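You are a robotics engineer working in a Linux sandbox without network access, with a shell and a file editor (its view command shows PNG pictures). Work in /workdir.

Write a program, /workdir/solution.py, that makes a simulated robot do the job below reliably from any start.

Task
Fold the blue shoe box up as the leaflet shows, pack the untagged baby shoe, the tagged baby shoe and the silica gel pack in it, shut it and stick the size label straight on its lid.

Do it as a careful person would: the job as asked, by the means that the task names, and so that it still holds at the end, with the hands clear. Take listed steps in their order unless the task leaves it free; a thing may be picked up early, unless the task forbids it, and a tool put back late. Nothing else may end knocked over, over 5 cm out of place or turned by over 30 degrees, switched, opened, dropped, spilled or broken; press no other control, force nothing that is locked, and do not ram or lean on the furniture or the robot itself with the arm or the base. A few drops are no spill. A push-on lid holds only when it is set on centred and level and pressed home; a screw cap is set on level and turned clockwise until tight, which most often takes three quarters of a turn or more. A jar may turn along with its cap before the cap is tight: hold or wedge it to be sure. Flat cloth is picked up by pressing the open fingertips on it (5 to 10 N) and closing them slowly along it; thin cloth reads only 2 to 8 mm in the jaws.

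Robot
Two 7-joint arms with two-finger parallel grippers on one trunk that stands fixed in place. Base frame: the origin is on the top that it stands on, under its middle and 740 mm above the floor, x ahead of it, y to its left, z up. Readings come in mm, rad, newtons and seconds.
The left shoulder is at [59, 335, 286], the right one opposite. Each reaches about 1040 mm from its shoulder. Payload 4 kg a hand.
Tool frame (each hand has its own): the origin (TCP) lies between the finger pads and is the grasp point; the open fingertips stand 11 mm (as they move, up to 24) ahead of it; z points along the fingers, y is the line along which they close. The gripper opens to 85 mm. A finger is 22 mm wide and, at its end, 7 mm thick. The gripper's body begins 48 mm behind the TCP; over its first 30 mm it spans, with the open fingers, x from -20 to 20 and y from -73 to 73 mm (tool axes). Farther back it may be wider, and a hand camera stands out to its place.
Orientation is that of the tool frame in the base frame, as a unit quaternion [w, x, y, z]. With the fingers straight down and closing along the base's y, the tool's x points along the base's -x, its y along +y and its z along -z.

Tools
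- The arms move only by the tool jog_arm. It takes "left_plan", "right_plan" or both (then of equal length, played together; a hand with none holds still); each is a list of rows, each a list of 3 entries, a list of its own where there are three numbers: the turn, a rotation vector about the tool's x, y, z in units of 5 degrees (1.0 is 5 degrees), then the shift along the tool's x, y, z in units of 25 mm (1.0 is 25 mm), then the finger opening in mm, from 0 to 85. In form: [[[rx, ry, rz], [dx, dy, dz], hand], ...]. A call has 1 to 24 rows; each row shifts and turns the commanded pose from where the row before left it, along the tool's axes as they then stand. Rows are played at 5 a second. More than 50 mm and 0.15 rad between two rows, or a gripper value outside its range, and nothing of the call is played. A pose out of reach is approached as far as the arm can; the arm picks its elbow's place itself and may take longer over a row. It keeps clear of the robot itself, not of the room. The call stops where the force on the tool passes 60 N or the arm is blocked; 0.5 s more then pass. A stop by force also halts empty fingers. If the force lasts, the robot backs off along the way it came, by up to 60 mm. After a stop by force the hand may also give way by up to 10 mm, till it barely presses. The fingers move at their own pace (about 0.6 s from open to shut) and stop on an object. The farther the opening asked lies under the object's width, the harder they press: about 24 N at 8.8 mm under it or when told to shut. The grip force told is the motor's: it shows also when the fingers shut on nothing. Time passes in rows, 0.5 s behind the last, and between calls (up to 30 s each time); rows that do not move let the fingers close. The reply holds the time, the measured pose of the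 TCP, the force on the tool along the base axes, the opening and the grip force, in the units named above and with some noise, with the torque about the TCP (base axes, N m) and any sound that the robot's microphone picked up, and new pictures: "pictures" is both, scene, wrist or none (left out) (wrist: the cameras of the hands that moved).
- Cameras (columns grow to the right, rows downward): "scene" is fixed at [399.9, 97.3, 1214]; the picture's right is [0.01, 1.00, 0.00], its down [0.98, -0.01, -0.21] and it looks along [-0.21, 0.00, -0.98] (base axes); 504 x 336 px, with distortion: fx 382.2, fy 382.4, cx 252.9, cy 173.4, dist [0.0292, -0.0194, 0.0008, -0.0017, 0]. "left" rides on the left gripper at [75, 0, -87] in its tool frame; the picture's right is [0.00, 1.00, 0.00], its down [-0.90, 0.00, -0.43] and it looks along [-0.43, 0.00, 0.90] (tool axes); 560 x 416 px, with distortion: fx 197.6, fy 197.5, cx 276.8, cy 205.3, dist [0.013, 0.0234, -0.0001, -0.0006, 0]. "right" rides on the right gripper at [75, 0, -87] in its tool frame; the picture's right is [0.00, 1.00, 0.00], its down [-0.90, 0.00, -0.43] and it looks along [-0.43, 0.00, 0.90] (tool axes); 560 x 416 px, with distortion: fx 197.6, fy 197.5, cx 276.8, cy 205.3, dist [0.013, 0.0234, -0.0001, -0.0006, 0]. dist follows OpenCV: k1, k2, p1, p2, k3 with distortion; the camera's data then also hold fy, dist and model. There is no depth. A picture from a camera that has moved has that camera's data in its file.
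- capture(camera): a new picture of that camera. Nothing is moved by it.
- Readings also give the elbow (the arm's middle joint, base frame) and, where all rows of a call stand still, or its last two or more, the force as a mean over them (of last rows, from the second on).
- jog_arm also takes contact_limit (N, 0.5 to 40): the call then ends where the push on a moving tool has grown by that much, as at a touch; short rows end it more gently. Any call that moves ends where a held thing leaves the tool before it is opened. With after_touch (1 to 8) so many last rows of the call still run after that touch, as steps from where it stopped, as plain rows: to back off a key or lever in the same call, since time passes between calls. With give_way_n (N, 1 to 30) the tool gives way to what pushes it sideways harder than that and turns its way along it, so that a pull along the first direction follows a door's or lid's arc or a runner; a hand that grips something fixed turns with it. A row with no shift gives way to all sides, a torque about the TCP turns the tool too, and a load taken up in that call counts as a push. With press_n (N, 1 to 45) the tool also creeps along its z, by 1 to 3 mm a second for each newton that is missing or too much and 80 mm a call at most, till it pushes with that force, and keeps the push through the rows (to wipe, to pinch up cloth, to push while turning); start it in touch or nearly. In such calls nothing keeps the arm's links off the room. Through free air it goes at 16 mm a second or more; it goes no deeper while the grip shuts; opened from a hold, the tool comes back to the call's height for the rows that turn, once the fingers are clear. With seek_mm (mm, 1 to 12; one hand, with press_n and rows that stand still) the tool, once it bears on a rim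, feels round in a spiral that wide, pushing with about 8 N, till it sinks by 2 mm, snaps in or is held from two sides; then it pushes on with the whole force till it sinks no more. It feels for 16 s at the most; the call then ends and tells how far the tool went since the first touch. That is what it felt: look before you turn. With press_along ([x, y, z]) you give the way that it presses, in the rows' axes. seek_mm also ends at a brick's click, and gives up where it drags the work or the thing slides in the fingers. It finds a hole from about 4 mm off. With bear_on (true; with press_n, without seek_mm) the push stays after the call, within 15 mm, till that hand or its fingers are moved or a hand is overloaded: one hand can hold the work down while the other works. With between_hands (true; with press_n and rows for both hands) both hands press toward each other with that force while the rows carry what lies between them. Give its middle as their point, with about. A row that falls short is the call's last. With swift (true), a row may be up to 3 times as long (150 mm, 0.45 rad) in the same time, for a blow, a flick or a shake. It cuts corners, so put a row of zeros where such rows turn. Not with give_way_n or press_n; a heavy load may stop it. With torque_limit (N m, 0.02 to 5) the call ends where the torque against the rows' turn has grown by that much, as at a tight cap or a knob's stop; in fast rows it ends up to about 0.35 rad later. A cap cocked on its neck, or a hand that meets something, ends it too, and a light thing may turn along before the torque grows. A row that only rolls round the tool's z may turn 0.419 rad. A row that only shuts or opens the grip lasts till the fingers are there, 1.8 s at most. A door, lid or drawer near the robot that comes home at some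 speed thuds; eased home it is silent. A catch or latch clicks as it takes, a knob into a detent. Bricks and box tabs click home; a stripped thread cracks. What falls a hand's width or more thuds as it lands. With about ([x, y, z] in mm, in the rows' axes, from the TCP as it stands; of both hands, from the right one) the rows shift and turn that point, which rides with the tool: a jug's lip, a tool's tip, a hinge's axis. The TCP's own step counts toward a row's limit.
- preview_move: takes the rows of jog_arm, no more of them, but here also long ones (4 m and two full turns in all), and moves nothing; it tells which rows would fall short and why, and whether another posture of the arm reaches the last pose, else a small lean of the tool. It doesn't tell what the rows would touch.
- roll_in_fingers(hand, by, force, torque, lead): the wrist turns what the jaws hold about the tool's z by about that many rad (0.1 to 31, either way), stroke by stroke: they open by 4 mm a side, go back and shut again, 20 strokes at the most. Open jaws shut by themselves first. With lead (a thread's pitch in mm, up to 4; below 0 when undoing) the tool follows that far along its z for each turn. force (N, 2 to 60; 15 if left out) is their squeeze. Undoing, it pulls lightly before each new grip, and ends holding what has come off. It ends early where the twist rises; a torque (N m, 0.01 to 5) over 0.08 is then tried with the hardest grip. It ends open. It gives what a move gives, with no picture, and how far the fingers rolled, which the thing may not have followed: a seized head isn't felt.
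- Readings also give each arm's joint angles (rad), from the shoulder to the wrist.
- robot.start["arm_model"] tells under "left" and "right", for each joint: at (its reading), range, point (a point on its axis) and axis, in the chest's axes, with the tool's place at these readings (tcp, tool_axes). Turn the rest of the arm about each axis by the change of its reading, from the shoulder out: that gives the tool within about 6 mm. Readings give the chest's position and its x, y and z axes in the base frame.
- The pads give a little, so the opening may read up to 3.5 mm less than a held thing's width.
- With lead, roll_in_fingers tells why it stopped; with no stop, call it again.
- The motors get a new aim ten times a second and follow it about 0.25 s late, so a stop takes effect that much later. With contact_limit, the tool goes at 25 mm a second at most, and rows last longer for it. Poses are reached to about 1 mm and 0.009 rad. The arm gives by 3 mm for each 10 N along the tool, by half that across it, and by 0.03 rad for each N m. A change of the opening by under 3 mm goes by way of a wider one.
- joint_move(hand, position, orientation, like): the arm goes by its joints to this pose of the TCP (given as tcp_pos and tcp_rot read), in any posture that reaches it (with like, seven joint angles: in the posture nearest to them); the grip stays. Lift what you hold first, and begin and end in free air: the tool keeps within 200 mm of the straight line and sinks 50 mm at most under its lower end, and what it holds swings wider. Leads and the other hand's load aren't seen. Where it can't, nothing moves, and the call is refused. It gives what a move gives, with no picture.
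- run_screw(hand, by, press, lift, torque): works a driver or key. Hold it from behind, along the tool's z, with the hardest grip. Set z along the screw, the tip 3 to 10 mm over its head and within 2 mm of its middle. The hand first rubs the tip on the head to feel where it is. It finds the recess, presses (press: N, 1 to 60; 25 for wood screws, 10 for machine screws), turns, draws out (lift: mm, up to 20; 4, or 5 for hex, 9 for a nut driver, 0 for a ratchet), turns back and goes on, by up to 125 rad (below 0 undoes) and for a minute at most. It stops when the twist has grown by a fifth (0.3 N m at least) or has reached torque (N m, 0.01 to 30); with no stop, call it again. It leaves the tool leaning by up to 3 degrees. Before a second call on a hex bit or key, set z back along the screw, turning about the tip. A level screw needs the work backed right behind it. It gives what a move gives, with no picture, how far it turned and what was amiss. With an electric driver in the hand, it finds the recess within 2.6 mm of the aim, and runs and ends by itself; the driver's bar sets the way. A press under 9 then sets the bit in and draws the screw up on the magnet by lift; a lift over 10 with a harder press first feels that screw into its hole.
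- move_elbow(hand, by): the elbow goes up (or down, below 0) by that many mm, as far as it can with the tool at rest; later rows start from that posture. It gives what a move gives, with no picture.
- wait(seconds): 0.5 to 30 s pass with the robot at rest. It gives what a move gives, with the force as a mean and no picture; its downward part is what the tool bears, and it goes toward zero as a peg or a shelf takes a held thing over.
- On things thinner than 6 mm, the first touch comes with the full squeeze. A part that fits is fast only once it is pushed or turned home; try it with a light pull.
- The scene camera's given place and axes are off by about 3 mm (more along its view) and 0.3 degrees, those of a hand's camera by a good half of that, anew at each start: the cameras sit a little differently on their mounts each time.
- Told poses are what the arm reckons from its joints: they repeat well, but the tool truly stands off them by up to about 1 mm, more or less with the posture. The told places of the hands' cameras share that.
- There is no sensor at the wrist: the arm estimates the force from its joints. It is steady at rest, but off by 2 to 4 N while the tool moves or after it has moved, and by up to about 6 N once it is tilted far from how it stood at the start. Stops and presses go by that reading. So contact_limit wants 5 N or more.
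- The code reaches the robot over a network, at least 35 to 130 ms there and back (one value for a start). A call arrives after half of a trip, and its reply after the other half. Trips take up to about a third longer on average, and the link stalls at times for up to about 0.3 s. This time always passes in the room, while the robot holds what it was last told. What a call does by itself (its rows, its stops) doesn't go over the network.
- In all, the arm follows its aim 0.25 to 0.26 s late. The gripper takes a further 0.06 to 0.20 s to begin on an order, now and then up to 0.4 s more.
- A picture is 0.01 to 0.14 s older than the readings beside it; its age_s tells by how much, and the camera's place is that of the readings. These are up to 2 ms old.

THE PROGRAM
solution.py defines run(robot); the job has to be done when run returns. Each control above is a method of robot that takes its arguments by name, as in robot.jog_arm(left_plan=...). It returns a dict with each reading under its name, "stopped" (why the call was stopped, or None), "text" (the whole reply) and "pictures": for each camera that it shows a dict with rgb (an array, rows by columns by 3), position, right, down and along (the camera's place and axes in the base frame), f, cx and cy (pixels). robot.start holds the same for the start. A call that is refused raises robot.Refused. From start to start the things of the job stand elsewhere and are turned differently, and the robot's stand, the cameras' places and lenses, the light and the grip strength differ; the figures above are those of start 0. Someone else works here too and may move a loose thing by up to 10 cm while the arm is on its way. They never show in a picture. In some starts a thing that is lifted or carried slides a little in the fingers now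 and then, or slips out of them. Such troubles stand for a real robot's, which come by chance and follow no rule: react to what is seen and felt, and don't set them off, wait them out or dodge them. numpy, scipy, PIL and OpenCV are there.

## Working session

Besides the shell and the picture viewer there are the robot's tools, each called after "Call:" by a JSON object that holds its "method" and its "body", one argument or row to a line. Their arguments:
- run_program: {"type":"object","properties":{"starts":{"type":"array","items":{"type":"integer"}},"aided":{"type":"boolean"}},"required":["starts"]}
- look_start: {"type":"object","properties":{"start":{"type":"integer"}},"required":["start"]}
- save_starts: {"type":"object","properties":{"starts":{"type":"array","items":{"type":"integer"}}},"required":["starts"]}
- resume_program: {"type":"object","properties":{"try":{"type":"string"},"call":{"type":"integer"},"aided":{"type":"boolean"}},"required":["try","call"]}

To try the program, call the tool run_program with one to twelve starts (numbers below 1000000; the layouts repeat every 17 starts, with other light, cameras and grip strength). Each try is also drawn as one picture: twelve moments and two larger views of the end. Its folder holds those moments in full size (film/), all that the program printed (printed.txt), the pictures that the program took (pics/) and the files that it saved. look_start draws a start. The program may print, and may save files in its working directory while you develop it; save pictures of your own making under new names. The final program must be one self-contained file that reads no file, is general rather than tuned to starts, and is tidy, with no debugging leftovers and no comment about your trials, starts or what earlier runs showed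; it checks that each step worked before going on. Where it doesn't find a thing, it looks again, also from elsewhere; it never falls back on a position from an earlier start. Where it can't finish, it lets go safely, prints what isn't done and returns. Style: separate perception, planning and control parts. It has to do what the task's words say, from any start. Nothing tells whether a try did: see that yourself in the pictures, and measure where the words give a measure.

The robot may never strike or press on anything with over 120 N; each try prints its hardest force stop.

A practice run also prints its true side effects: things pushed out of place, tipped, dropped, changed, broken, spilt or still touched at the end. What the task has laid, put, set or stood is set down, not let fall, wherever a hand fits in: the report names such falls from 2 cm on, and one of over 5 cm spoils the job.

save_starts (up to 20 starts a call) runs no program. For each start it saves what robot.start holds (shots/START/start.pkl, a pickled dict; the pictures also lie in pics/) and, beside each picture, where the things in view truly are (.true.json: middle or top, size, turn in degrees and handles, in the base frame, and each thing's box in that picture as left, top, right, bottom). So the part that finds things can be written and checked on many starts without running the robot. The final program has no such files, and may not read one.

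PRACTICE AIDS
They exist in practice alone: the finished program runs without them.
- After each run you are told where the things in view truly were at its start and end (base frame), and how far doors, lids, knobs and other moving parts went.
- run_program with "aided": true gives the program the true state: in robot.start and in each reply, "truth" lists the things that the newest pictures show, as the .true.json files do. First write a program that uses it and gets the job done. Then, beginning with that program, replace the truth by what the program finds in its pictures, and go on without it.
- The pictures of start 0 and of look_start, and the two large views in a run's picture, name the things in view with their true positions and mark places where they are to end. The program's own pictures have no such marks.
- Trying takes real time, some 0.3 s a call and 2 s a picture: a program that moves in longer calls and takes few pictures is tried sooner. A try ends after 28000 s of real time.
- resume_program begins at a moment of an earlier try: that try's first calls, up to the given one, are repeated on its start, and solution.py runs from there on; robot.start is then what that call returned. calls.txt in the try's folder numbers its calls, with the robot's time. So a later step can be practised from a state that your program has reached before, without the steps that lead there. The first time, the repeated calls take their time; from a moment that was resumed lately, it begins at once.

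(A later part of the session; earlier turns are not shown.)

Call:
{"method": "run_program", "body": {
  "starts": [0,1,2,3,5,6,8,9,10,11,13,14],
  "aided": true
}}

```text
start 0: the program crashed; ended at 0 s after 0 calls; force stops 0; side effects: none; picture: runs/054_start0/film.png
truly, at the start (base frame, mm): blue shoe box middle [227.0, 219.0, 2.0], turned 84.0 degrees; untagged baby shoe middle [237.0, -278.0, 31.0], turned -35.0 degrees; blue shoe box inside top [223.0, 219.0, 3.0], turned 84.0 degrees; tagged baby shoe middle [230.0, -121.0, 31.0], turned 86.0 degrees; silica gel pack middle [94.0, -75.0, 13.0], turned 128.0 degrees; size label middle [261.0, 594.0, 75.0], turned 76.0 degrees; blue shoe box left front ear middle [316.0, 74.0, 2.0], turned to -0.0 degrees (shut 90.0, open 0.0); shoe strap middle [223.0, -121.0, 46.0], turned to -0.0 degrees (shut 0.0, open 110.0); baby shoe tag middle [204.0, -120.0, 52.0], turned to -0.0 degrees (shut -10.0, open 30.0); label feeder middle [225.0, 603.0, 38.0], turned 76.0 degrees; blue shoe box left wall top middle [209.0, 33.0, 2.0], turned to 0.0 degrees (shut 90.0, open 0.0); blue shoe box left outer wall middle [213.0, 74.0, 2.0], turned to -0.0 degrees (shut 90.0, open 0.0); blue shoe box left inner wall middle [205.0, -7.0, 2.0], turned to 0.0 degrees (shut 90.0, open 0.0); blue shoe box front wall middle [330.0, 209.0, 2.0], turned to 0.0 degrees (shut 90.0, open 0.0); blue shoe box right inner wall middle [249.0, 445.0, 2.0], turned to 0.0 degrees (shut 90.0, open 0.0); blue shoe box right front ear middle [343.0, 343.0, 2.0], turned to -0.0 degrees (shut 90.0, open 0.0)
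truly, at the end (base frame, mm): blue shoe box middle [227.0, 219.0, 2.0], turned 84.0 degrees; untagged baby shoe middle [237.0, -278.0, 31.0], turned -35.0 degrees; blue shoe box inside top [223.0, 219.0, 3.0], turned 84.0 degrees; tagged baby shoe middle [230.0, -121.0, 31.0], turned 86.0 degrees; silica gel pack middle [94.0, -75.0, 13.0], turned 128.0 degrees; size label middle [261.0, 594.0, 75.0], turned 76.0 degrees; blue shoe box left front ear middle [316.0, 74.0, 2.0], turned to -0.0 degrees (shut 90.0, open 0.0); shoe strap middle [223.0, -121.0, 46.0], turned to -0.0 degrees (shut 0.0, open 110.0); baby shoe tag middle [204.0, -120.0, 52.0], turned to -0.0 degrees (shut -10.0, open 30.0); label feeder middle [225.0, 603.0, 38.0], turned 76.0 degrees; blue shoe box left wall top middle [209.0, 33.0, 2.0], turned to 0.0 degrees (shut 90.0, open 0.0); blue shoe box left outer wall middle [213.0, 74.0, 2.0], turned to -0.0 degrees (shut 90.0, open 0.0); blue shoe box left inner wall middle [205.0, -7.0, 2.0], turned to 0.0 degrees (shut 90.0, open 0.0); blue shoe box front wall middle [330.0, 209.0, 2.0], turned to 0.0 degrees (shut 90.0, open 0.0); blue shoe box right inner wall middle [249.0, 445.0, 2.0], turned to 0.0 degrees (shut 90.0, open 0.0); blue shoe box right front ear middle [343.0, 343.0, 2.0], turned to -0.0 degrees (shut 90.0, open 0.0)
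truly, parts that move: blue shoe box left front ear turns from 90 (shut) to 0 (open) degrees: -0 at the start, -0 to -0 on the way, -0 at the end; shoe strap turns from 0 (shut) to 110 (open) degrees: -0 at the start, -0 to -0 on the way, -0 at the end; baby shoe tag turns from -10 (shut) to 30 (open) degrees: -0 at the start, -0 to -0 on the way, -0 at the end; blue shoe box left wall top turns from 90 (shut) to 0 (open) degrees: 0 at the start, 0 to 0 on the way, 0 at the end; blue shoe box left outer wall turns from 90 (shut) to 0 (open) degrees: -0 at the start, -0 to -0 on the way, -0 at the end; blue shoe box left inner wall turns from 90 (shut) to 0 (open) degrees: 0 at the start, 0 to 0 on the way, 0 at the end; blue shoe box front wall turns from 90 (shut) to 0 (open) degrees: 0 at the start, 0 to 0 on the way, 0 at the end; blue shoe box right inner wall turns from 90 (shut) to 0 (open) degrees: 0 at the start, 0 to 0 on the way, 0 at the end
Traceback (most recent call last):
  File "solution.py", line 523, in run
    go(park)
    ~~^^^^^^
  File "solution.py", line 519, in go
    A.play({h:route(h,A.told[h],A.roll(h),g,STAND+TABLE_TOP+hand_solids(A.told[other(h)]) if len(goals)==1 else STAND+TABLE_TOP) for h,g in goals.items()})
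              ~~~~~^^^^^^^^^^^^^^^^^^^^^^^^^^^^^^^^^^^^^^^^^^^^^^^^^^^^^^^^^^^^^^^^^^^^^^^^^^^^^^^^^^^^^^^^^^^^^^^^^^^^^^^^^^^^^
  File "solution.py", line 393, in route
    path = in_rows(start, [one] * (height > start.p[2])) + swing_round(hand, one, two, bulge, long_way)
                          ~~~~~~^~~~~~~~~~~~~~~~~~~~~~~
TypeError: can't multiply sequence by non-int of type 'numpy.bool'

start 1: the program crashed; ended at 0 s after 0 calls; force stops 0; side effects: none; picture: runs/054_start1/film.png
truly, at the start (base frame, mm): blue shoe box middle [480.0, -92.0, 2.0], turned 144.0 degrees; untagged baby shoe middle [803.0, -417.0, 31.0], turned -26.0 degrees; blue shoe box inside top [478.0, -95.0, 3.0], turned 144.0 degrees; tagged baby shoe middle [653.0, -372.0, 31.0], turned 136.0 degrees; silica gel pack middle [444.0, -440.0, 13.0], turned -110.0 degrees; size label middle [184.0, -48.0, 75.0], turned 110.0 degrees; blue shoe box front wall middle [542.0, -8.0, 2.0], turned to 0.0 degrees (shut 90.0, open 0.0); blue shoe box right front ear middle [432.0, 71.0, 2.0], turned to -0.0 degrees (shut 90.0, open 0.0); blue shoe box left front ear middle [650.0, -89.0, 2.0], turned to -0.0 degrees (shut 90.0, open 0.0); baby shoe tag middle [635.0, -391.0, 52.0], turned to 0.0 degrees (shut -10.0, open 30.0); blue shoe box right outer wall middle [362.0, -6.0, 2.0], turned to -0.0 degrees (shut 90.0, open 0.0); blue shoe box left lid wing middle [459.0, -333.0, 2.0], turned to 0.0 degrees (shut 90.0, open 0.0); shoe strap middle [648.0, -376.0, 46.0], turned to -0.0 degrees (shut 0.0, open 110.0); blue shoe box left outer wall middle [598.0, -178.0, 2.0], turned to -0.0 degrees (shut 90.0, open 0.0); blue shoe box right wall top middle [329.0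, 18.0, 2.0], turned to 0.0 degrees (shut 90.0, open 0.0); blue shoe box back wall middle [419.0, -176.0, 2.0], turned to -0.0 degrees (shut 90.0, open 0.0)
truly, at the end (base frame, mm): blue shoe box middle [480.0, -92.0, 2.0], turned 144.0 degrees; untagged baby shoe middle [803.0, -417.0, 31.0], turned -26.0 degrees; blue shoe box inside top [478.0, -95.0, 3.0], turned 144.0 degrees; tagged baby shoe middle [653.0, -372.0, 31.0], turned 136.0 degrees; silica gel pack middle [444.0, -440.0, 13.0], turned -110.0 degrees; size label middle [184.0, -48.0, 75.0], turned 110.0 degrees; blue shoe box front wall middle [542.0, -8.0, 2.0], turned to 0.0 degrees (shut 90.0, open 0.0); blue shoe box right front ear middle [432.0, 71.0, 2.0], turned to -0.0 degrees (shut 90.0, open 0.0); blue shoe box left front ear middle [650.0, -89.0, 2.0], turned to -0.0 degrees (shut 90.0, open 0.0); baby shoe tag middle [635.0, -391.0, 52.0], turned to 0.0 degrees (shut -10.0, open 30.0); blue shoe box right outer wall middle [362.0, -6.0, 2.0], turned to -0.0 degrees (shut 90.0, open 0.0); blue shoe box left lid wing middle [459.0, -333.0, 2.0], turned to 0.0 degrees (shut 90.0, open 0.0); shoe strap middle [648.0, -376.0, 46.0], turned to -0.0 degrees (shut 0.0, open 110.0); blue shoe box left outer wall middle [598.0, -178.0, 2.0], turned to -0.0 degrees (shut 90.0, open 0.0); blue shoe box right wall top middle [329.0, 18.0, 2.0], turned to 0.0 degrees (shut 90.0, open 0.0); blue shoe box back wall middle [419.0, -176.0, 2.0], turned to -0.0 degrees (shut 90.0, open 0.0)
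truly, parts that move: blue shoe box front wall turns from 90 (shut) to 0 (open) degrees: 0 at the start, 0 to 0 on the way, 0 at the end; blue shoe box right front ear turns from 90 (shut) to 0 (open) degrees: -0 at the start, -0 to -0 on the way, -0 at the end; blue shoe box left front ear turns from 90 (shut) to 0 (open) degrees: -0 at the start, -0 to -0 on the way, -0 at the end; baby shoe tag turns from -10 (shut) to 30 (open) degrees: 0 at the start, 0 to 0 on the way, 0 at the end; blue shoe box right outer wall turns from 90 (shut) to 0 (open) degrees: -0 at the start, -0 to -0 on the way, -0 at the end; blue shoe box left lid wing turns from 90 (shut) to 0 (open) degrees: 0 at the start, 0 to 0 on the way, 0 at the end; shoe strap turns from 0 (shut) to 110 (open) degrees: -0 at the start, -0 to -0 on the way, -0 at the end; blue shoe box left outer wall turns from 90 (shut) to 0 (open) degrees: -0 at the start, -0 to -0 on the way, -0 at the end
Traceback (most recent call last):
  File "solution.py", line 523, in run
    go(park)
    ~~^^^^^^
  File "solution.py", line 519, in go
    A.play({h:route(h,A.told[h],A.roll(h),g,STAND+TABLE_TOP+hand_solids(A.told[other(h)]) if len(goals)==1 else STAND+TABLE_TOP) for h,g in goals.items()})
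              ~~~~~^^^^^^^^^^^^^^^^^^^^^^^^^^^^^^^^^^^^^^^^^^^^^^^^^^^^^^^^^^^^^^^^^^^^^^^^^^^^^^^^^^^^^^^^^^^^^^^^^^^^^^^^^^^^^
  File "solution.py", line 393, in route
    path = in_rows(start, [one] * (height > start.p[2])) + swing_round(hand, one, two, bulge, long_way)
                          ~~~~~~^~~~~~~~~~~~~~~~~~~~~~~
TypeError: can't multiply sequence by non-int of type 'numpy.bool'

start 2: the program crashed; ended at 0 s after 0 calls; force stops 0; side effects: none; picture: runs/054_start2/film.png
truly, at the start (base frame, mm): blue shoe box middle [267.0, -253.0, 2.0], turned 76.0 degrees; untagged baby shoe middle [228.0, -683.0, 31.0], turned -142.0 degrees; blue shoe box inside top [263.0, -252.0, 3.0], turned 76.0 degrees; tagged baby shoe middle [235.0, -560.0, 31.0], turned 87.0 degrees; silica gel pack middle [16.0, -487.0, 13.0], turned -23.0 degrees; size label middle [212.0, 137.0, 75.0], turned 127.0 degrees; shoe strap middle [232.0, -689.0, 46.0], turned to -0.0 degrees (shut 0.0, open 110.0); baby shoe tag middle [208.0, -559.0, 52.0], turned to -0.0 degrees (shut -10.0, open 30.0); shoe strap middle [228.0, -559.0, 46.0], turned to -0.0 degrees (shut 0.0, open 110.0); blue shoe box right inner wall middle [323.0, -33.0, 2.0], turned to 0.0 degrees (shut 90.0, open 0.0); blue shoe box right wall top middle [313.0, -72.0, 2.0], turned to 0.0 degrees (shut 90.0, open 0.0); blue shoe box right outer wall middle [303.0, -112.0, 2.0], turned to -0.0 degrees (shut 90.0, open 0.0); blue shoe box right front ear middle [400.0, -148.0, 2.0], turned to -0.0 degrees (shut 90.0, open 0.0); blue shoe box left inner wall middle [211.0, -473.0, 2.0], turned to 0.0 degrees (shut 90.0, open 0.0); blue shoe box right back ear middle [201.0, -97.0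, 2.0], turned to 0.0 degrees (shut 90.0, open 0.0); label feeder middle [182.0, 115.0, 38.0], turned 127.0 degrees
truly, at the end (base frame, mm): blue shoe box middle [267.0, -253.0, 2.0], turned 76.0 degrees; untagged baby shoe middle [228.0, -683.0, 31.0], turned -142.0 degrees; blue shoe box inside top [263.0, -252.0, 3.0], turned 76.0 degrees; tagged baby shoe middle [235.0, -560.0, 31.0], turned 87.0 degrees; silica gel pack middle [16.0, -487.0, 13.0], turned -23.0 degrees; size label middle [212.0, 137.0, 75.0], turned 127.0 degrees; shoe strap middle [232.0, -689.0, 46.0], turned to -0.0 degrees (shut 0.0, open 110.0); baby shoe tag middle [208.0, -559.0, 52.0], turned to -0.0 degrees (shut -10.0, open 30.0); shoe strap middle [228.0, -559.0, 46.0], turned to -0.0 degrees (shut 0.0, open 110.0); blue shoe box right inner wall middle [323.0, -33.0, 2.0], turned to 0.0 degrees (shut 90.0, open 0.0); blue shoe box right wall top middle [313.0, -72.0, 2.0], turned to 0.0 degrees (shut 90.0, open 0.0); blue shoe box right outer wall middle [303.0, -112.0, 2.0], turned to -0.0 degrees (shut 90.0, open 0.0); blue shoe box right front ear middle [400.0, -148.0, 2.0], turned to -0.0 degrees (shut 90.0, open 0.0); blue shoe box left inner wall middle [211.0, -473.0, 2.0], turned to 0.0 degrees (shut 90.0, open 0.0); blue shoe box right back ear middle [201.0, -97.0, 2.0], turned to 0.0 degrees (shut 90.0, open 0.0); label feeder middle [182.0, 115.0, 38.0], turned 127.0 degrees
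truly, parts that move: shoe strap turns from 0 (shut) to 110 (open) degrees: -0 at the start, -0 to -0 on the way, -0 at the end; baby shoe tag turns from -10 (shut) to 30 (open) degrees: -0 at the start, -0 to -0 on the way, -0 at the end; shoe strap turns from 0 (shut) to 110 (open) degrees: -0 at the start, -0 to -0 on the way, -0 at the end; blue shoe box right inner wall turns from 90 (shut) to 0 (open) degrees: 0 at the start, 0 to 0 on the way, 0 at the end; blue shoe box right wall top turns from 90 (shut) to 0 (open) degrees: 0 at the start, 0 to 0 on the way, 0 at the end; blue shoe box right outer wall turns from 90 (shut) to 0 (open) degrees: -0 at the start, -0 to -0 on the way, -0 at the end; blue shoe box right front ear turns from 90 (shut) to 0 (open) degrees: -0 at the start, -0 to -0 on the way, -0 at the end; blue shoe box left inner wall turns from 90 (shut) to 0 (open) degrees: 0 at the start, 0 to 0 on the way, 0 at the end
Traceback (most recent call last):
  File "solution.py", line 523, in run
    go(park)
    ~~^^^^^^
  File "solution.py", line 519, in go
    A.play({h:route(h,A.told[h],A.roll(h),g,STAND+TABLE_TOP+hand_solids(A.told[other(h)]) if len(goals)==1 else STAND+TABLE_TOP) for h,g in goals.items()})
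              ~~~~~^^^^^^^^^^^^^^^^^^^^^^^^^^^^^^^^^^^^^^^^^^^^^^^^^^^^^^^^^^^^^^^^^^^^^^^^^^^^^^^^^^^^^^^^^^^^^^^^^^^^^^^^^^^^^
  File "solution.py", line 393, in route
    path = in_rows(start, [one] * (height > start.p[2])) + swing_round(hand, one, two, bulge, long_way)
                          ~~~~~~^~~~~~~~~~~~~~~~~~~~~~~
TypeError: can't multiply sequence by non-int of type 'numpy.bool'

start 3: the program crashed; ended at 0 s after 0 calls; force stops 0; side effects: none; picture: runs/054_start3/film.png
truly, at the start (base frame, mm): blue shoe box middle [314.0, -191.0, 2.0], turned 107.0 degrees; untagged baby shoe middle [249.0, -605.0, 31.0], turned 30.0 degrees; blue shoe box inside top [310.0, -193.0, 3.0], turned 107.0 degrees; tagged baby shoe middle [0.0, -446.0, 31.0], turned -98.0 degrees; silica gel pack middle [86.0, -591.0, 13.0], turned -9.0 degrees; size label middle [185.0, 157.0, 75.0], turned 53.0 degrees; blue shoe box right front ear middle [373.0, -32.0, 2.0], turned to -0.0 degrees (shut 90.0, open 0.0); blue shoe box right outer wall middle [271.0, -52.0, 2.0], turned to -0.0 degrees (shut 90.0, open 0.0); blue shoe box front wall middle [413.0, -161.0, 2.0], turned to 0.0 degrees (shut 90.0, open 0.0); blue shoe box right wall top middle [259.0, -13.0, 2.0], turned to 0.0 degrees (shut 90.0, open 0.0); shoe strap middle [245.0, -599.0, 46.0], turned to -0.0 degrees (shut 0.0, open 110.0); blue shoe box right inner wall middle [248.0, 26.0, 2.0], turned to 0.0 degrees (shut 90.0, open 0.0); blue shoe box right back ear middle [176.0, -92.0, 2.0], turned to 0.0 degrees (shut 90.0, open 0.0); blue shoe box back wall middle [215.0, -222.0, 2.0], turned to -0.0 degrees (shut 90.0, open 0.0); blue shoe box left front ear middle [452.0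, -290.0, 2.0], turned to -0.0 degrees (shut 90.0, open 0.0); baby shoe tag middle [26.0, -449.0, 52.0], turned to 0.0 degrees (shut -10.0, open 30.0)
truly, at the end (base frame, mm): blue shoe box middle [314.0, -191.0, 2.0], turned 107.0 degrees; untagged baby shoe middle [249.0, -605.0, 31.0], turned 30.0 degrees; blue shoe box inside top [310.0, -193.0, 3.0], turned 107.0 degrees; tagged baby shoe middle [0.0, -446.0, 31.0], turned -98.0 degrees; silica gel pack middle [86.0, -591.0, 13.0], turned -9.0 degrees; size label middle [185.0, 157.0, 75.0], turned 53.0 degrees; blue shoe box right front ear middle [373.0, -32.0, 2.0], turned to -0.0 degrees (shut 90.0, open 0.0); blue shoe box right outer wall middle [271.0, -52.0, 2.0], turned to -0.0 degrees (shut 90.0, open 0.0); blue shoe box front wall middle [413.0, -161.0, 2.0], turned to 0.0 degrees (shut 90.0, open 0.0); blue shoe box right wall top middle [259.0, -13.0, 2.0], turned to 0.0 degrees (shut 90.0, open 0.0); shoe strap middle [245.0, -599.0, 46.0], turned to -0.0 degrees (shut 0.0, open 110.0); blue shoe box right inner wall middle [248.0, 26.0, 2.0], turned to 0.0 degrees (shut 90.0, open 0.0); blue shoe box right back ear middle [176.0, -92.0, 2.0], turned to 0.0 degrees (shut 90.0, open 0.0); blue shoe box back wall middle [215.0, -222.0, 2.0], turned to -0.0 degrees (shut 90.0, open 0.0); blue shoe box left front ear middle [452.0, -290.0, 2.0], turned to -0.0 degrees (shut 90.0, open 0.0); baby shoe tag middle [26.0, -449.0, 52.0], turned to 0.0 degrees (shut -10.0, open 30.0)
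truly, parts that move: blue shoe box right front ear turns from 90 (shut) to 0 (open) degrees: -0 at the start, -0 to -0 on the way, -0 at the end; blue shoe box right outer wall turns from 90 (shut) to 0 (open) degrees: -0 at the start, -0 to -0 on the way, -0 at the end; blue shoe box front wall turns from 90 (shut) to 0 (open) degrees: 0 at the start, 0 to 0 on the way, 0 at the end; blue shoe box right wall top turns from 90 (shut) to 0 (open) degrees: 0 at the start, 0 to 0 on the way, 0 at the end; shoe strap turns from 0 (shut) to 110 (open) degrees: -0 at the start, -0 to -0 on the way, -0 at the end; blue shoe box right inner wall turns from 90 (shut) to 0 (open) degrees: 0 at the start, 0 to 0 on the way, 0 at the end; blue shoe box right back ear turns from 90 (shut) to 0 (open) degrees: 0 at the start, 0 to 0 on the way, 0 at the end; blue shoe box back wall turns from 90 (shut) to 0 (open) degrees: -0 at the start, -0 to -0 on the way, -0 at the end
Traceback (most recent call last):
  File "solution.py", line 523, in run
    go(park)
    ~~^^^^^^
  File "solution.py", line 519, in go
    A.play({h:route(h,A.told[h],A.roll(h),g,STAND+TABLE_TOP+hand_solids(A.told[other(h)]) if len(goals)==1 else STAND+TABLE_TOP) for h,g in goals.items()})
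              ~~~~~^^^^^^^^^^^^^^^^^^^^^^^^^^^^^^^^^^^^^^^^^^^^^^^^^^^^^^^^^^^^^^^^^^^^^^^^^^^^^^^^^^^^^^^^^^^^^^^^^^^^^^^^^^^^^
  File "solution.py", line 393, in route
    path = in_rows(start, [one] * (height > start.p[2])) + swing_round(hand, one, two, bulge, long_way)
                          ~~~~~~^~~~~~~~~~~~~~~~~~~~~~~
TypeError: can't multiply sequence by non-int of type 'numpy.bool'

start 5: the program crashed; ended at 0 s after 0 calls; force stops 0; side effects: none; picture: runs/054_start5/film.png
truly, at the start (base frame, mm): blue shoe box middle [313.0, 265.0, 2.0], turned 101.0 degrees; untagged baby shoe middle [97.0, -198.0, 31.0], turned 58.0 degrees; blue shoe box inside top [309.0, 264.0, 3.0], turned 101.0 degrees; tagged baby shoe middle [204.0, -29.0, 31.0], turned 141.0 degrees; silica gel pack middle [101.0, -33.0, 13.0], turned -21.0 degrees; size label middle [108.0, 531.0, 75.0], turned 83.0 degrees; blue shoe box left inner wall middle [355.0, 41.0, 2.0], turned to 0.0 degrees (shut 90.0, open 0.0); blue shoe box left wall top middle [347.0, 81.0, 2.0], turned to 0.0 degrees (shut 90.0, open 0.0); shoe strap middle [200.0, -35.0, 46.0], turned to -0.0 degrees (shut 0.0, open 110.0); blue shoe box left outer wall middle [340.0, 121.0, 2.0], turned to -0.0 degrees (shut 90.0, open 0.0); baby shoe tag middle [188.0, -50.0, 52.0], turned to 0.0 degrees (shut -10.0, open 30.0); blue shoe box left front ear middle [438.0, 151.0, 2.0], turned to -0.0 degrees (shut 90.0, open 0.0); blue shoe box right front ear middle [389.0, 416.0, 2.0], turned to -0.0 degrees (shut 90.0, open 0.0); blue shoe box left back ear middle [237.0, 113.0, 2.0], turned to 0.0 degrees (shut 90.0, open 0.0); blue shoe box right inner wall middle [271.0, 488.0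, 2.0], turned to 0.0 degrees (shut 90.0, open 0.0); blue shoe box right wall top middle [278.0, 448.0, 2.0], turned to 0.0 degrees (shut 90.0, open 0.0)
truly, at the end (base frame, mm): blue shoe box middle [313.0, 265.0, 2.0], turned 101.0 degrees; untagged baby shoe middle [97.0, -198.0, 31.0], turned 58.0 degrees; blue shoe box inside top [309.0, 264.0, 3.0], turned 101.0 degrees; tagged baby shoe middle [204.0, -29.0, 31.0], turned 141.0 degrees; silica gel pack middle [101.0, -33.0, 13.0], turned -21.0 degrees; size label middle [108.0, 531.0, 75.0], turned 83.0 degrees; blue shoe box left inner wall middle [355.0, 41.0, 2.0], turned to 0.0 degrees (shut 90.0, open 0.0); blue shoe box left wall top middle [347.0, 81.0, 2.0], turned to 0.0 degrees (shut 90.0, open 0.0); shoe strap middle [200.0, -35.0, 46.0], turned to -0.0 degrees (shut 0.0, open 110.0); blue shoe box left outer wall middle [340.0, 121.0, 2.0], turned to -0.0 degrees (shut 90.0, open 0.0); baby shoe tag middle [188.0, -50.0, 52.0], turned to 0.0 degrees (shut -10.0, open 30.0); blue shoe box left front ear middle [438.0, 151.0, 2.0], turned to -0.0 degrees (shut 90.0, open 0.0); blue shoe box right front ear middle [389.0, 416.0, 2.0], turned to -0.0 degrees (shut 90.0, open 0.0); blue shoe box left back ear middle [237.0, 113.0, 2.0], turned to 0.0 degrees (shut 90.0, open 0.0); blue shoe box right inner wall middle [271.0, 488.0, 2.0], turned to 0.0 degrees (shut 90.0, open 0.0); blue shoe box right wall top middle [278.0, 448.0, 2.0], turned to 0.0 degrees (shut 90.0, open 0.0)
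truly, parts that move: blue shoe box left inner wall turns from 90 (shut) to 0 (open) degrees: 0 at the start, 0 to 0 on the way, 0 at the end; blue shoe box left wall top turns from 90 (shut) to 0 (open) degrees: 0 at the start, 0 to 0 on the way, 0 at the end; shoe strap turns from 0 (shut) to 110 (open) degrees: -0 at the start, -0 to -0 on the way, -0 at the end; blue shoe box left outer wall turns from 90 (shut) to 0 (open) degrees: -0 at the start, -0 to -0 on the way, -0 at the end; baby shoe tag turns from -10 (shut) to 30 (open) degrees: 0 at the start, 0 to 0 on the way, 0 at the end; blue shoe box left front ear turns from 90 (shut) to 0 (open) degrees: -0 at the start, -0 to -0 on the way, -0 at the end; blue shoe box right front ear turns from 90 (shut) to 0 (open) degrees: -0 at the start, -0 to -0 on the way, -0 at the end; blue shoe box left back ear turns from 90 (shut) to 0 (open) degrees: 0 at the start, 0 to 0 on the way, 0 at the end
Traceback (most recent call last):
  File "solution.py", line 523, in run
    go(park)
    ~~^^^^^^
  File "solution.py", line 519, in go
    A.play({h:route(h,A.told[h],A.roll(h),g,STAND+TABLE_TOP+hand_solids(A.told[other(h)]) if len(goals)==1 else STAND+TABLE_TOP) for h,g in goals.items()})
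              ~~~~~^^^^^^^^^^^^^^^^^^^^^^^^^^^^^^^^^^^^^^^^^^^^^^^^^^^^^^^^^^^^^^^^^^^^^^^^^^^^^^^^^^^^^^^^^^^^^^^^^^^^^^^^^^^^^
  File "solution.py", line 393, in route
    path = in_rows(start, [one] * (height > start.p[2])) + swing_round(hand, one, two, bulge, long_way)
                          ~~~~~~^~~~~~~~~~~~~~~~~~~~~~~
TypeError: can't multiply sequence by non-int of type 'numpy.bool'

start 6: the program crashed; ended at 0 s after 0 calls; force stops 0; side effects: none; picture: runs/054_start6/film.png
truly, at the start (base frame, mm): blue shoe box middle [338.0, 244.0, 2.0], turned 74.0 degrees; untagged baby shoe middle [55.0, -139.0, 31.0], turned 65.0 degrees; blue shoe box inside top [334.0, 245.0, 3.0], turned 74.0 degrees; tagged baby shoe middle [313.0, -176.0, 31.0], turned -44.0 degrees; silica gel pack middle [102.0, 23.0, 13.0], turned 57.0 degrees; size label middle [286.0, 624.0, 75.0], turned 101.0 degrees; blue shoe box left front ear middle [400.0, 86.0, 2.0], turned to -0.0 degrees (shut 90.0, open 0.0); blue shoe box left wall top middle [287.0, 64.0, 2.0], turned to 0.0 degrees (shut 90.0, open 0.0); blue shoe box left outer wall middle [298.0, 103.0, 2.0], turned to -0.0 degrees (shut 90.0, open 0.0); blue shoe box left inner wall middle [277.0, 25.0, 2.0], turned to 0.0 degrees (shut 90.0, open 0.0); blue shoe box right inner wall middle [399.0, 463.0, 2.0], turned to 0.0 degrees (shut 90.0, open 0.0); baby shoe tag middle [331.0, -157.0, 52.0], turned to 0.0 degrees (shut -10.0, open 30.0); blue shoe box right wall top middle [388.0, 424.0, 2.0], turned to 0.0 degrees (shut 90.0, open 0.0); shoe strap middle [318.0, -171.0, 46.0], turned to -0.0 degrees (shut 0.0, open 110.0); blue shoe box front wall middle [438.0, 216.0, 2.0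], turned to 0.0 degrees (shut 90.0, open 0.0); label feeder middle [249.0, 616.0, 38.0], turned 101.0 degrees
truly, at the end (base frame, mm): blue shoe box middle [338.0, 244.0, 2.0], turned 74.0 degrees; untagged baby shoe middle [55.0, -139.0, 31.0], turned 65.0 degrees; blue shoe box inside top [334.0, 245.0, 3.0], turned 74.0 degrees; tagged baby shoe middle [313.0, -176.0, 31.0], turned -44.0 degrees; silica gel pack middle [102.0, 23.0, 13.0], turned 57.0 degrees; size label middle [286.0, 624.0, 75.0], turned 101.0 degrees; blue shoe box left front ear middle [400.0, 86.0, 2.0], turned to -0.0 degrees (shut 90.0, open 0.0); blue shoe box left wall top middle [287.0, 64.0, 2.0], turned to 0.0 degrees (shut 90.0, open 0.0); blue shoe box left outer wall middle [298.0, 103.0, 2.0], turned to -0.0 degrees (shut 90.0, open 0.0); blue shoe box left inner wall middle [277.0, 25.0, 2.0], turned to 0.0 degrees (shut 90.0, open 0.0); blue shoe box right inner wall middle [399.0, 463.0, 2.0], turned to 0.0 degrees (shut 90.0, open 0.0); baby shoe tag middle [331.0, -157.0, 52.0], turned to 0.0 degrees (shut -10.0, open 30.0); blue shoe box right wall top middle [388.0, 424.0, 2.0], turned to 0.0 degrees (shut 90.0, open 0.0); shoe strap middle [318.0, -171.0, 46.0], turned to -0.0 degrees (shut 0.0, open 110.0); blue shoe box front wall middle [438.0, 216.0, 2.0], turned to 0.0 degrees (shut 90.0, open 0.0); label feeder middle [249.0, 616.0, 38.0], turned 101.0 degrees
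truly, parts that move: blue shoe box left front ear turns from 90 (shut) to 0 (open) degrees: -0 at the start, -0 to -0 on the way, -0 at the end; blue shoe box left wall top turns from 90 (shut) to 0 (open) degrees: 0 at the start, 0 to 0 on the way, 0 at the end; blue shoe box left outer wall turns from 90 (shut) to 0 (open) degrees: -0 at the start, -0 to -0 on the way, -0 at the end; blue shoe box left inner wall turns from 90 (shut) to 0 (open) degrees: 0 at the start, 0 to 0 on the way, 0 at the end; blue shoe box right inner wall turns from 90 (shut) to 0 (open) degrees: 0 at the start, 0 to 0 on the way, 0 at the end; baby shoe tag turns from -10 (shut) to 30 (open) degrees: 0 at the start, 0 to 0 on the way, 0 at the end; blue shoe box right wall top turns from 90 (shut) to 0 (open) degrees: 0 at the start, 0 to 0 on the way, 0 at the end; shoe strap turns from 0 (shut) to 110 (open) degrees: -0 at the start, -0 to -0 on the way, -0 at the end
Traceback (most recent call last):
  File "solution.py", line 523, in run
    go(park)
    ~~^^^^^^
  File "solution.py", line 519, in go
    A.play({h:route(h,A.told[h],A.roll(h),g,STAND+TABLE_TOP+hand_solids(A.told[other(h)]) if len(goals)==1 else STAND+TABLE_TOP) for h,g in goals.items()})
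              ~~~~~^^^^^^^^^^^^^^^^^^^^^^^^^^^^^^^^^^^^^^^^^^^^^^^^^^^^^^^^^^^^^^^^^^^^^^^^^^^^^^^^^^^^^^^^^^^^^^^^^^^^^^^^^^^^^
  File "solution.py", line 393, in route
    path = in_rows(start, [one] * (height > start.p[2])) + swing_round(hand, one, two, bulge, long_way)
                          ~~~~~~^~~~~~~~~~~~~~~~~~~~~~~
TypeError: can't multiply sequence by non-int of type 'numpy.bool'

start 8: the program crashed; ended at 0 s after 0 calls; force stops 0; side effects: none; picture: runs/054_start8/film.png
truly, at the start (base frame, mm): blue shoe box middle [247.0, 144.0, 2.0], turned 99.0 degrees; untagged baby shoe middle [296.0, -234.0, 31.0], turned -168.0 degrees; blue shoe box inside top [243.0, 144.0, 3.0], turned 99.0 degrees; tagged baby shoe middle [36.0, -191.0, 31.0], turned 136.0 degrees; silica gel pack middle [160.0, -324.0, 13.0], turned -162.0 degrees; size label middle [335.0, 554.0, 75.0], turned 126.0 degrees; blue shoe box left front ear middle [370.0, 28.0, 2.0], turned to -0.0 degrees (shut 90.0, open 0.0); shoe strap middle [298.0, -241.0, 46.0], turned to -0.0 degrees (shut 0.0, open 110.0); blue shoe box left inner wall middle [284.0, -80.0, 2.0], turned to 0.0 degrees (shut 90.0, open 0.0); blue shoe box left wall top middle [277.0, -40.0, 2.0], turned to 0.0 degrees (shut 90.0, open 0.0); blue shoe box right front ear middle [326.0, 295.0, 2.0], turned to -0.0 degrees (shut 90.0, open 0.0); blue shoe box left outer wall middle [271.0, 0.0, 2.0], turned to -0.0 degrees (shut 90.0, open 0.0); label feeder middle [305.0, 532.0, 38.0], turned 126.0 degrees; blue shoe box front wall middle [349.0, 161.0, 2.0], turned to 0.0 degrees (shut 90.0, open 0.0); blue shoe box right wall top middle [216.0, 329.0, 2.0], turned to 0.0 degrees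 (shut 90.0, open 0.0); blue shoe box right outer wall middle [223.0, 288.0, 2.0], turned to -0.0 degrees (shut 90.0, open 0.0)
truly, at the end (base frame, mm): blue shoe box middle [247.0, 144.0, 2.0], turned 99.0 degrees; untagged baby shoe middle [296.0, -234.0, 31.0], turned -168.0 degrees; blue shoe box inside top [243.0, 144.0, 3.0], turned 99.0 degrees; tagged baby shoe middle [36.0, -191.0, 31.0], turned 136.0 degrees; silica gel pack middle [160.0, -324.0, 13.0], turned -162.0 degrees; size label middle [335.0, 554.0, 75.0], turned 126.0 degrees; blue shoe box left front ear middle [370.0, 28.0, 2.0], turned to -0.0 degrees (shut 90.0, open 0.0); shoe strap middle [298.0, -241.0, 46.0], turned to -0.0 degrees (shut 0.0, open 110.0); blue shoe box left inner wall middle [284.0, -80.0, 2.0], turned to 0.0 degrees (shut 90.0, open 0.0); blue shoe box left wall top middle [277.0, -40.0, 2.0], turned to 0.0 degrees (shut 90.0, open 0.0); blue shoe box right front ear middle [326.0, 295.0, 2.0], turned to -0.0 degrees (shut 90.0, open 0.0); blue shoe box left outer wall middle [271.0, 0.0, 2.0], turned to -0.0 degrees (shut 90.0, open 0.0); label feeder middle [305.0, 532.0, 38.0], turned 126.0 degrees; blue shoe box front wall middle [349.0, 161.0, 2.0], turned to 0.0 degrees (shut 90.0, open 0.0); blue shoe box right wall top middle [216.0, 329.0, 2.0], turned to 0.0 degrees (shut 90.0, open 0.0); blue shoe box right outer wall middle [223.0, 288.0, 2.0], turned to -0.0 degrees (shut 90.0, open 0.0)
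truly, parts that move: blue shoe box left front ear turns from 90 (shut) to 0 (open) degrees: -0 at the start, -0 to -0 on the way, -0 at the end; shoe strap turns from 0 (shut) to 110 (open) degrees: -0 at the start, -0 to -0 on the way, -0 at the end; blue shoe box left inner wall turns from 90 (shut) to 0 (open) degrees: 0 at the start, 0 to 0 on the way, 0 at the end; blue shoe box left wall top turns from 90 (shut) to 0 (open) degrees: 0 at the start, 0 to 0 on the way, 0 at the end; blue shoe box right front ear turns from 90 (shut) to 0 (open) degrees: -0 at the start, -0 to -0 on the way, -0 at the end; blue shoe box left outer wall turns from 90 (shut) to 0 (open) degrees: -0 at the start, -0 to -0 on the way, -0 at the end; blue shoe box front wall turns from 90 (shut) to 0 (open) degrees: 0 at the start, 0 to 0 on the way, 0 at the end; blue shoe box right wall top turns from 90 (shut) to 0 (open) degrees: 0 at the start, 0 to 0 on the way, 0 at the end
Traceback (most recent call last):
  File "solution.py", line 523, in run
    go(park)
    ~~^^^^^^
  File "solution.py", line 519, in go
    A.play({h:route(h,A.told[h],A.roll(h),g,STAND+TABLE_TOP+hand_solids(A.told[other(h)]) if len(goals)==1 else STAND+TABLE_TOP) for h,g in goals.items()})
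              ~~~~~^^^^^^^^^^^^^^^^^^^^^^^^^^^^^^^^^^^^^^^^^^^^^^^^^^^^^^^^^^^^^^^^^^^^^^^^^^^^^^^^^^^^^^^^^^^^^^^^^^^^^^^^^^^^^
  File "solution.py", line 393, in route
    path = in_rows(start, [one] * (height > start.p[2])) + swing_round(hand, one, two, bulge, long_way)
                          ~~~~~~^~~~~~~~~~~~~~~~~~~~~~~
TypeError: can't multiply sequence by non-int of type 'numpy.bool'

start 9: the program crashed; ended at 0 s after 0 calls; force stops 0; side effects: none; picture: runs/054_start9/film.png
truly, at the start (base frame, mm): blue shoe box middle [326.0, -256.0, 2.0], turned 93.0 degrees; untagged baby shoe middle [289.0, -712.0, 31.0], turned -173.0 degrees; blue shoe box inside top [322.0, -256.0, 3.0], turned 93.0 degrees; tagged baby shoe middle [157.0, -555.0, 31.0], turned -108.0 degrees; silica gel pack middle [9.0, -506.0, 13.0], turned 41.0 degrees; size label middle [186.0, 102.0, 75.0], turned 57.0 degrees; blue shoe box right front ear middle [421.0, -115.0, 2.0], turned to -0.0 degrees (shut 90.0, open 0.0); baby shoe tag middle [182.0, -563.0, 52.0], turned to 0.0 degrees (shut -10.0, open 30.0); shoe strap middle [163.0, -557.0, 46.0], turned to -0.0 degrees (shut 0.0, open 110.0); blue shoe box front wall middle [430.0, -249.0, 2.0], turned to 0.0 degrees (shut 90.0, open 0.0); blue shoe box right outer wall middle [318.0, -110.0, 2.0], turned to -0.0 degrees (shut 90.0, open 0.0); blue shoe box right wall top middle [315.0, -69.0, 2.0], turned to 0.0 degrees (shut 90.0, open 0.0); shoe strap middle [290.0, -719.0, 46.0], turned to -0.0 degrees (shut 0.0, open 110.0); blue shoe box right inner wall middle [313.0, -29.0, 2.0], turned to 0.0 degrees (shut 90.0, open 0.0); blue shoe box left front ear middle [437.0, -384.0, 2.0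], turned to -0.0 degrees (shut 90.0, open 0.0); blue shoe box right back ear middle [216.0, -127.0, 2.0], turned to 0.0 degrees (shut 90.0, open 0.0)
truly, at the end (base frame, mm): blue shoe box middle [326.0, -256.0, 2.0], turned 93.0 degrees; untagged baby shoe middle [289.0, -712.0, 31.0], turned -173.0 degrees; blue shoe box inside top [322.0, -256.0, 3.0], turned 93.0 degrees; tagged baby shoe middle [157.0, -555.0, 31.0], turned -108.0 degrees; silica gel pack middle [9.0, -506.0, 13.0], turned 41.0 degrees; size label middle [186.0, 102.0, 75.0], turned 57.0 degrees; blue shoe box right front ear middle [421.0, -115.0, 2.0], turned to -0.0 degrees (shut 90.0, open 0.0); baby shoe tag middle [182.0, -563.0, 52.0], turned to 0.0 degrees (shut -10.0, open 30.0); shoe strap middle [163.0, -557.0, 46.0], turned to -0.0 degrees (shut 0.0, open 110.0); blue shoe box front wall middle [430.0, -249.0, 2.0], turned to 0.0 degrees (shut 90.0, open 0.0); blue shoe box right outer wall middle [318.0, -110.0, 2.0], turned to -0.0 degrees (shut 90.0, open 0.0); blue shoe box right wall top middle [315.0, -69.0, 2.0], turned to 0.0 degrees (shut 90.0, open 0.0); shoe strap middle [290.0, -719.0, 46.0], turned to -0.0 degrees (shut 0.0, open 110.0); blue shoe box right inner wall middle [313.0, -29.0, 2.0], turned to 0.0 degrees (shut 90.0, open 0.0); blue shoe box left front ear middle [437.0, -384.0, 2.0], turned to -0.0 degrees (shut 90.0, open 0.0); blue shoe box right back ear middle [216.0, -127.0, 2.0], turned to 0.0 degrees (shut 90.0, open 0.0)
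truly, parts that move: blue shoe box right front ear turns from 90 (shut) to 0 (open) degrees: -0 at the start, -0 to -0 on the way, -0 at the end; baby shoe tag turns from -10 (shut) to 30 (open) degrees: 0 at the start, 0 to 0 on the way, 0 at the end; shoe strap turns from 0 (shut) to 110 (open) degrees: -0 at the start, -0 to -0 on the way, -0 at the end; blue shoe box front wall turns from 90 (shut) to 0 (open) degrees: 0 at the start, 0 to 0 on the way, 0 at the end; blue shoe box right outer wall turns from 90 (shut) to 0 (open) degrees: -0 at the start, -0 to -0 on the way, -0 at the end; blue shoe box right wall top turns from 90 (shut) to 0 (open) degrees: 0 at the start, 0 to 0 on the way, 0 at the end; shoe strap turns from 0 (shut) to 110 (open) degrees: -0 at the start, -0 to -0 on the way, -0 at the end; blue shoe box right inner wall turns from 90 (shut) to 0 (open) degrees: 0 at the start, 0 to 0 on the way, 0 at the end
Traceback (most recent call last):
  File "solution.py", line 523, in run
    go(park)
    ~~^^^^^^
  File "solution.py", line 519, in go
    A.play({h:route(h,A.told[h],A.roll(h),g,STAND+TABLE_TOP+hand_solids(A.told[other(h)]) if len(goals)==1 else STAND+TABLE_TOP) for h,g in goals.items()})
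              ~~~~~^^^^^^^^^^^^^^^^^^^^^^^^^^^^^^^^^^^^^^^^^^^^^^^^^^^^^^^^^^^^^^^^^^^^^^^^^^^^^^^^^^^^^^^^^^^^^^^^^^^^^^^^^^^^^
  File "solution.py", line 393, in route
    path = in_rows(start, [one] * (height > start.p[2])) + swing_round(hand, one, two, bulge, long_way)
                          ~~~~~~^~~~~~~~~~~~~~~~~~~~~~~
TypeError: can't multiply sequence by non-int of type 'numpy.bool'

start 10: the program crashed; ended at 0 s after 0 calls; force stops 0; side effects: none; picture: runs/054_start10/film.png
truly, at the start (base frame, mm): blue shoe box middle [258.0, -279.0, 2.0], turned 71.0 degrees; untagged baby shoe middle [18.0, -518.0, 31.0], turned 124.0 degrees; blue shoe box inside top [254.0, -277.0, 3.0], turned 71.0 degrees; tagged baby shoe middle [225.0, -663.0, 31.0], turned 25.0 degrees; silica gel pack middle [392.0, -486.0, 13.0], turned 136.0 degrees; size label middle [167.0, 49.0, 75.0], turned 102.0 degrees; blue shoe box right inner wall middle [333.0, -64.0, 2.0], turned to 0.0 degrees (shut 90.0, open 0.0); blue shoe box right wall top middle [320.0, -102.0, 2.0], turned to 0.0 degrees (shut 90.0, open 0.0); blue shoe box right outer wall middle [307.0, -141.0, 2.0], turned to -0.0 degrees (shut 90.0, open 0.0); blue shoe box right front ear middle [400.0, -185.0, 2.0], turned to -0.0 degrees (shut 90.0, open 0.0); blue shoe box right back ear middle [206.0, -117.0, 2.0], turned to 0.0 degrees (shut 90.0, open 0.0); label feeder middle [131.0, 41.0, 38.0], turned 102.0 degrees; shoe strap middle [222.0, -657.0, 46.0], turned to -0.0 degrees (shut 0.0, open 110.0); baby shoe tag middle [214.0, -639.0, 52.0], turned to 0.0 degrees (shut -10.0, open 30.0); blue shoe box left front ear middle [310.0, -440.0, 2.0], turned to -0.0 degrees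 (shut 90.0, open 0.0); blue shoe box right lid wing middle [104.0, -92.0, 2.0], turned to 0.0 degrees (shut 90.0, open 0.0)
truly, at the end (base frame, mm): blue shoe box middle [258.0, -279.0, 2.0], turned 71.0 degrees; untagged baby shoe middle [18.0, -518.0, 31.0], turned 124.0 degrees; blue shoe box inside top [254.0, -277.0, 3.0], turned 71.0 degrees; tagged baby shoe middle [225.0, -663.0, 31.0], turned 25.0 degrees; silica gel pack middle [392.0, -486.0, 13.0], turned 136.0 degrees; size label middle [167.0, 49.0, 75.0], turned 102.0 degrees; blue shoe box right inner wall middle [333.0, -64.0, 2.0], turned to 0.0 degrees (shut 90.0, open 0.0); blue shoe box right wall top middle [320.0, -102.0, 2.0], turned to 0.0 degrees (shut 90.0, open 0.0); blue shoe box right outer wall middle [307.0, -141.0, 2.0], turned to -0.0 degrees (shut 90.0, open 0.0); blue shoe box right front ear middle [400.0, -185.0, 2.0], turned to -0.0 degrees (shut 90.0, open 0.0); blue shoe box right back ear middle [206.0, -117.0, 2.0], turned to 0.0 degrees (shut 90.0, open 0.0); label feeder middle [131.0, 41.0, 38.0], turned 102.0 degrees; shoe strap middle [222.0, -657.0, 46.0], turned to -0.0 degrees (shut 0.0, open 110.0); baby shoe tag middle [214.0, -639.0, 52.0], turned to 0.0 degrees (shut -10.0, open 30.0); blue shoe box left front ear middle [310.0, -440.0, 2.0], turned to -0.0 degrees (shut 90.0, open 0.0); blue shoe box right lid wing middle [104.0, -92.0, 2.0], turned to 0.0 degrees (shut 90.0, open 0.0)
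truly, parts that move: blue shoe box right inner wall turns from 90 (shut) to 0 (open) degrees: 0 at the start, 0 to 0 on the way, 0 at the end; blue shoe box right wall top turns from 90 (shut) to 0 (open) degrees: 0 at the start, 0 to 0 on the way, 0 at the end; blue shoe box right outer wall turns from 90 (shut) to 0 (open) degrees: -0 at the start, -0 to -0 on the way, -0 at the end; blue shoe box right front ear turns from 90 (shut) to 0 (open) degrees: -0 at the start, -0 to -0 on the way, -0 at the end; blue shoe box right back ear turns from 90 (shut) to 0 (open) degrees: 0 at the start, 0 to 0 on the way, 0 at the end; shoe strap turns from 0 (shut) to 110 (open) degrees: -0 at the start, -0 to -0 on the way, -0 at the end; baby shoe tag turns from -10 (shut) to 30 (open) degrees: 0 at the start, 0 to 0 on the way, 0 at the end; blue shoe box left front ear turns from 90 (shut) to 0 (open) degrees: -0 at the start, -0 to -0 on the way, -0 at the end
Traceback (most recent call last):
  File "solution.py", line 523, in run
    go(park)
    ~~^^^^^^
  File "solution.py", line 519, in go
    A.play({h:route(h,A.told[h],A.roll(h),g,STAND+TABLE_TOP+hand_solids(A.told[other(h)]) if len(goals)==1 else STAND+TABLE_TOP) for h,g in goals.items()})
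              ~~~~~^^^^^^^^^^^^^^^^^^^^^^^^^^^^^^^^^^^^^^^^^^^^^^^^^^^^^^^^^^^^^^^^^^^^^^^^^^^^^^^^^^^^^^^^^^^^^^^^^^^^^^^^^^^^^
  File "solution.py", line 393, in route
    path = in_rows(start, [one] * (height > start.p[2])) + swing_round(hand, one, two, bulge, long_way)
                          ~~~~~~^~~~~~~~~~~~~~~~~~~~~~~
TypeError: can't multiply sequence by non-int of type 'numpy.bool'

start 11: the program crashed; ended at 0 s after 0 calls; force stops 0; side effects: none; picture: runs/054_start11/film.png
truly, at the start (base frame, mm): blue shoe box middle [263.0, -201.0, 2.0], turned 63.0 degrees; untagged baby shoe middle [236.0, -665.0, 31.0], turned -163.0 degrees; blue shoe box inside top [260.0, -199.0, 3.0], turned 63.0 degrees; tagged baby shoe middle [0.0, -484.0, 31.0], turned 23.0 degrees; silica gel pack middle [215.0, -531.0, 13.0], turned 6.0 degrees; size label middle [215.0, 152.0, 75.0], turned 64.0 degrees; blue shoe box right front ear middle [416.0, -126.0, 2.0], turned to -0.0 degrees (shut 90.0, open 0.0); blue shoe box right inner wall middle [365.0, 2.0, 2.0], turned to 0.0 degrees (shut 90.0, open 0.0); shoe strap middle [239.0, -672.0, 46.0], turned to -0.0 degrees (shut 0.0, open 110.0); blue shoe box right wall top middle [347.0, -34.0, 2.0], turned to 0.0 degrees (shut 90.0, open 0.0); blue shoe box right outer wall middle [329.0, -70.0, 2.0], turned to -0.0 degrees (shut 90.0, open 0.0); blue shoe box left front ear middle [294.0, -368.0, 2.0], turned to -0.0 degrees (shut 90.0, open 0.0); blue shoe box front wall middle [356.0, -247.0, 2.0], turned to 0.0 degrees (shut 90.0, open 0.0); blue shoe box left inner wall middle [161.0, -404.0, 2.0], turned to 0.0 degrees (shut 90.0, open 0.0); blue shoe box left wall top middle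 [179.0, -368.0, 2.0], turned to 0.0 degrees (shut 90.0, open 0.0); blue shoe box left outer wall middle [198.0, -331.0, 2.0], turned to -0.0 degrees (shut 90.0, open 0.0)
truly, at the end (base frame, mm): blue shoe box middle [263.0, -201.0, 2.0], turned 63.0 degrees; untagged baby shoe middle [236.0, -665.0, 31.0], turned -163.0 degrees; blue shoe box inside top [260.0, -199.0, 3.0], turned 63.0 degrees; tagged baby shoe middle [0.0, -484.0, 31.0], turned 23.0 degrees; silica gel pack middle [215.0, -531.0, 13.0], turned 6.0 degrees; size label middle [215.0, 152.0, 75.0], turned 64.0 degrees; blue shoe box right front ear middle [416.0, -126.0, 2.0], turned to -0.0 degrees (shut 90.0, open 0.0); blue shoe box right inner wall middle [365.0, 2.0, 2.0], turned to 0.0 degrees (shut 90.0, open 0.0); shoe strap middle [239.0, -672.0, 46.0], turned to -0.0 degrees (shut 0.0, open 110.0); blue shoe box right wall top middle [347.0, -34.0, 2.0], turned to 0.0 degrees (shut 90.0, open 0.0); blue shoe box right outer wall middle [329.0, -70.0, 2.0], turned to -0.0 degrees (shut 90.0, open 0.0); blue shoe box left front ear middle [294.0, -368.0, 2.0], turned to -0.0 degrees (shut 90.0, open 0.0); blue shoe box front wall middle [356.0, -247.0, 2.0], turned to 0.0 degrees (shut 90.0, open 0.0); blue shoe box left inner wall middle [161.0, -404.0, 2.0], turned to 0.0 degrees (shut 90.0, open 0.0); blue shoe box left wall top middle [179.0, -368.0, 2.0], turned to 0.0 degrees (shut 90.0, open 0.0); blue shoe box left outer wall middle [198.0, -331.0, 2.0], turned to -0.0 degrees (shut 90.0, open 0.0)
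truly, parts that move: blue shoe box right front ear turns from 90 (shut) to 0 (open) degrees: -0 at the start, -0 to -0 on the way, -0 at the end; blue shoe box right inner wall turns from 90 (shut) to 0 (open) degrees: 0 at the start, 0 to 0 on the way, 0 at the end; shoe strap turns from 0 (shut) to 110 (open) degrees: -0 at the start, -0 to -0 on the way, -0 at the end; blue shoe box right wall top turns from 90 (shut) to 0 (open) degrees: 0 at the start, 0 to 0 on the way, 0 at the end; blue shoe box right outer wall turns from 90 (shut) to 0 (open) degrees: -0 at the start, -0 to -0 on the way, -0 at the end; blue shoe box left front ear turns from 90 (shut) to 0 (open) degrees: -0 at the start, -0 to -0 on the way, -0 at the end; blue shoe box front wall turns from 90 (shut) to 0 (open) degrees: 0 at the start, 0 to 0 on the way, 0 at the end; blue shoe box left inner wall turns from 90 (shut) to 0 (open) degrees: 0 at the start, 0 to 0 on the way, 0 at the end
Traceback (most recent call last):
  File "solution.py", line 523, in run
    go(park)
    ~~^^^^^^
  File "solution.py", line 519, in go
    A.play({h:route(h,A.told[h],A.roll(h),g,STAND+TABLE_TOP+hand_solids(A.told[other(h)]) if len(goals)==1 else STAND+TABLE_TOP) for h,g in goals.items()})
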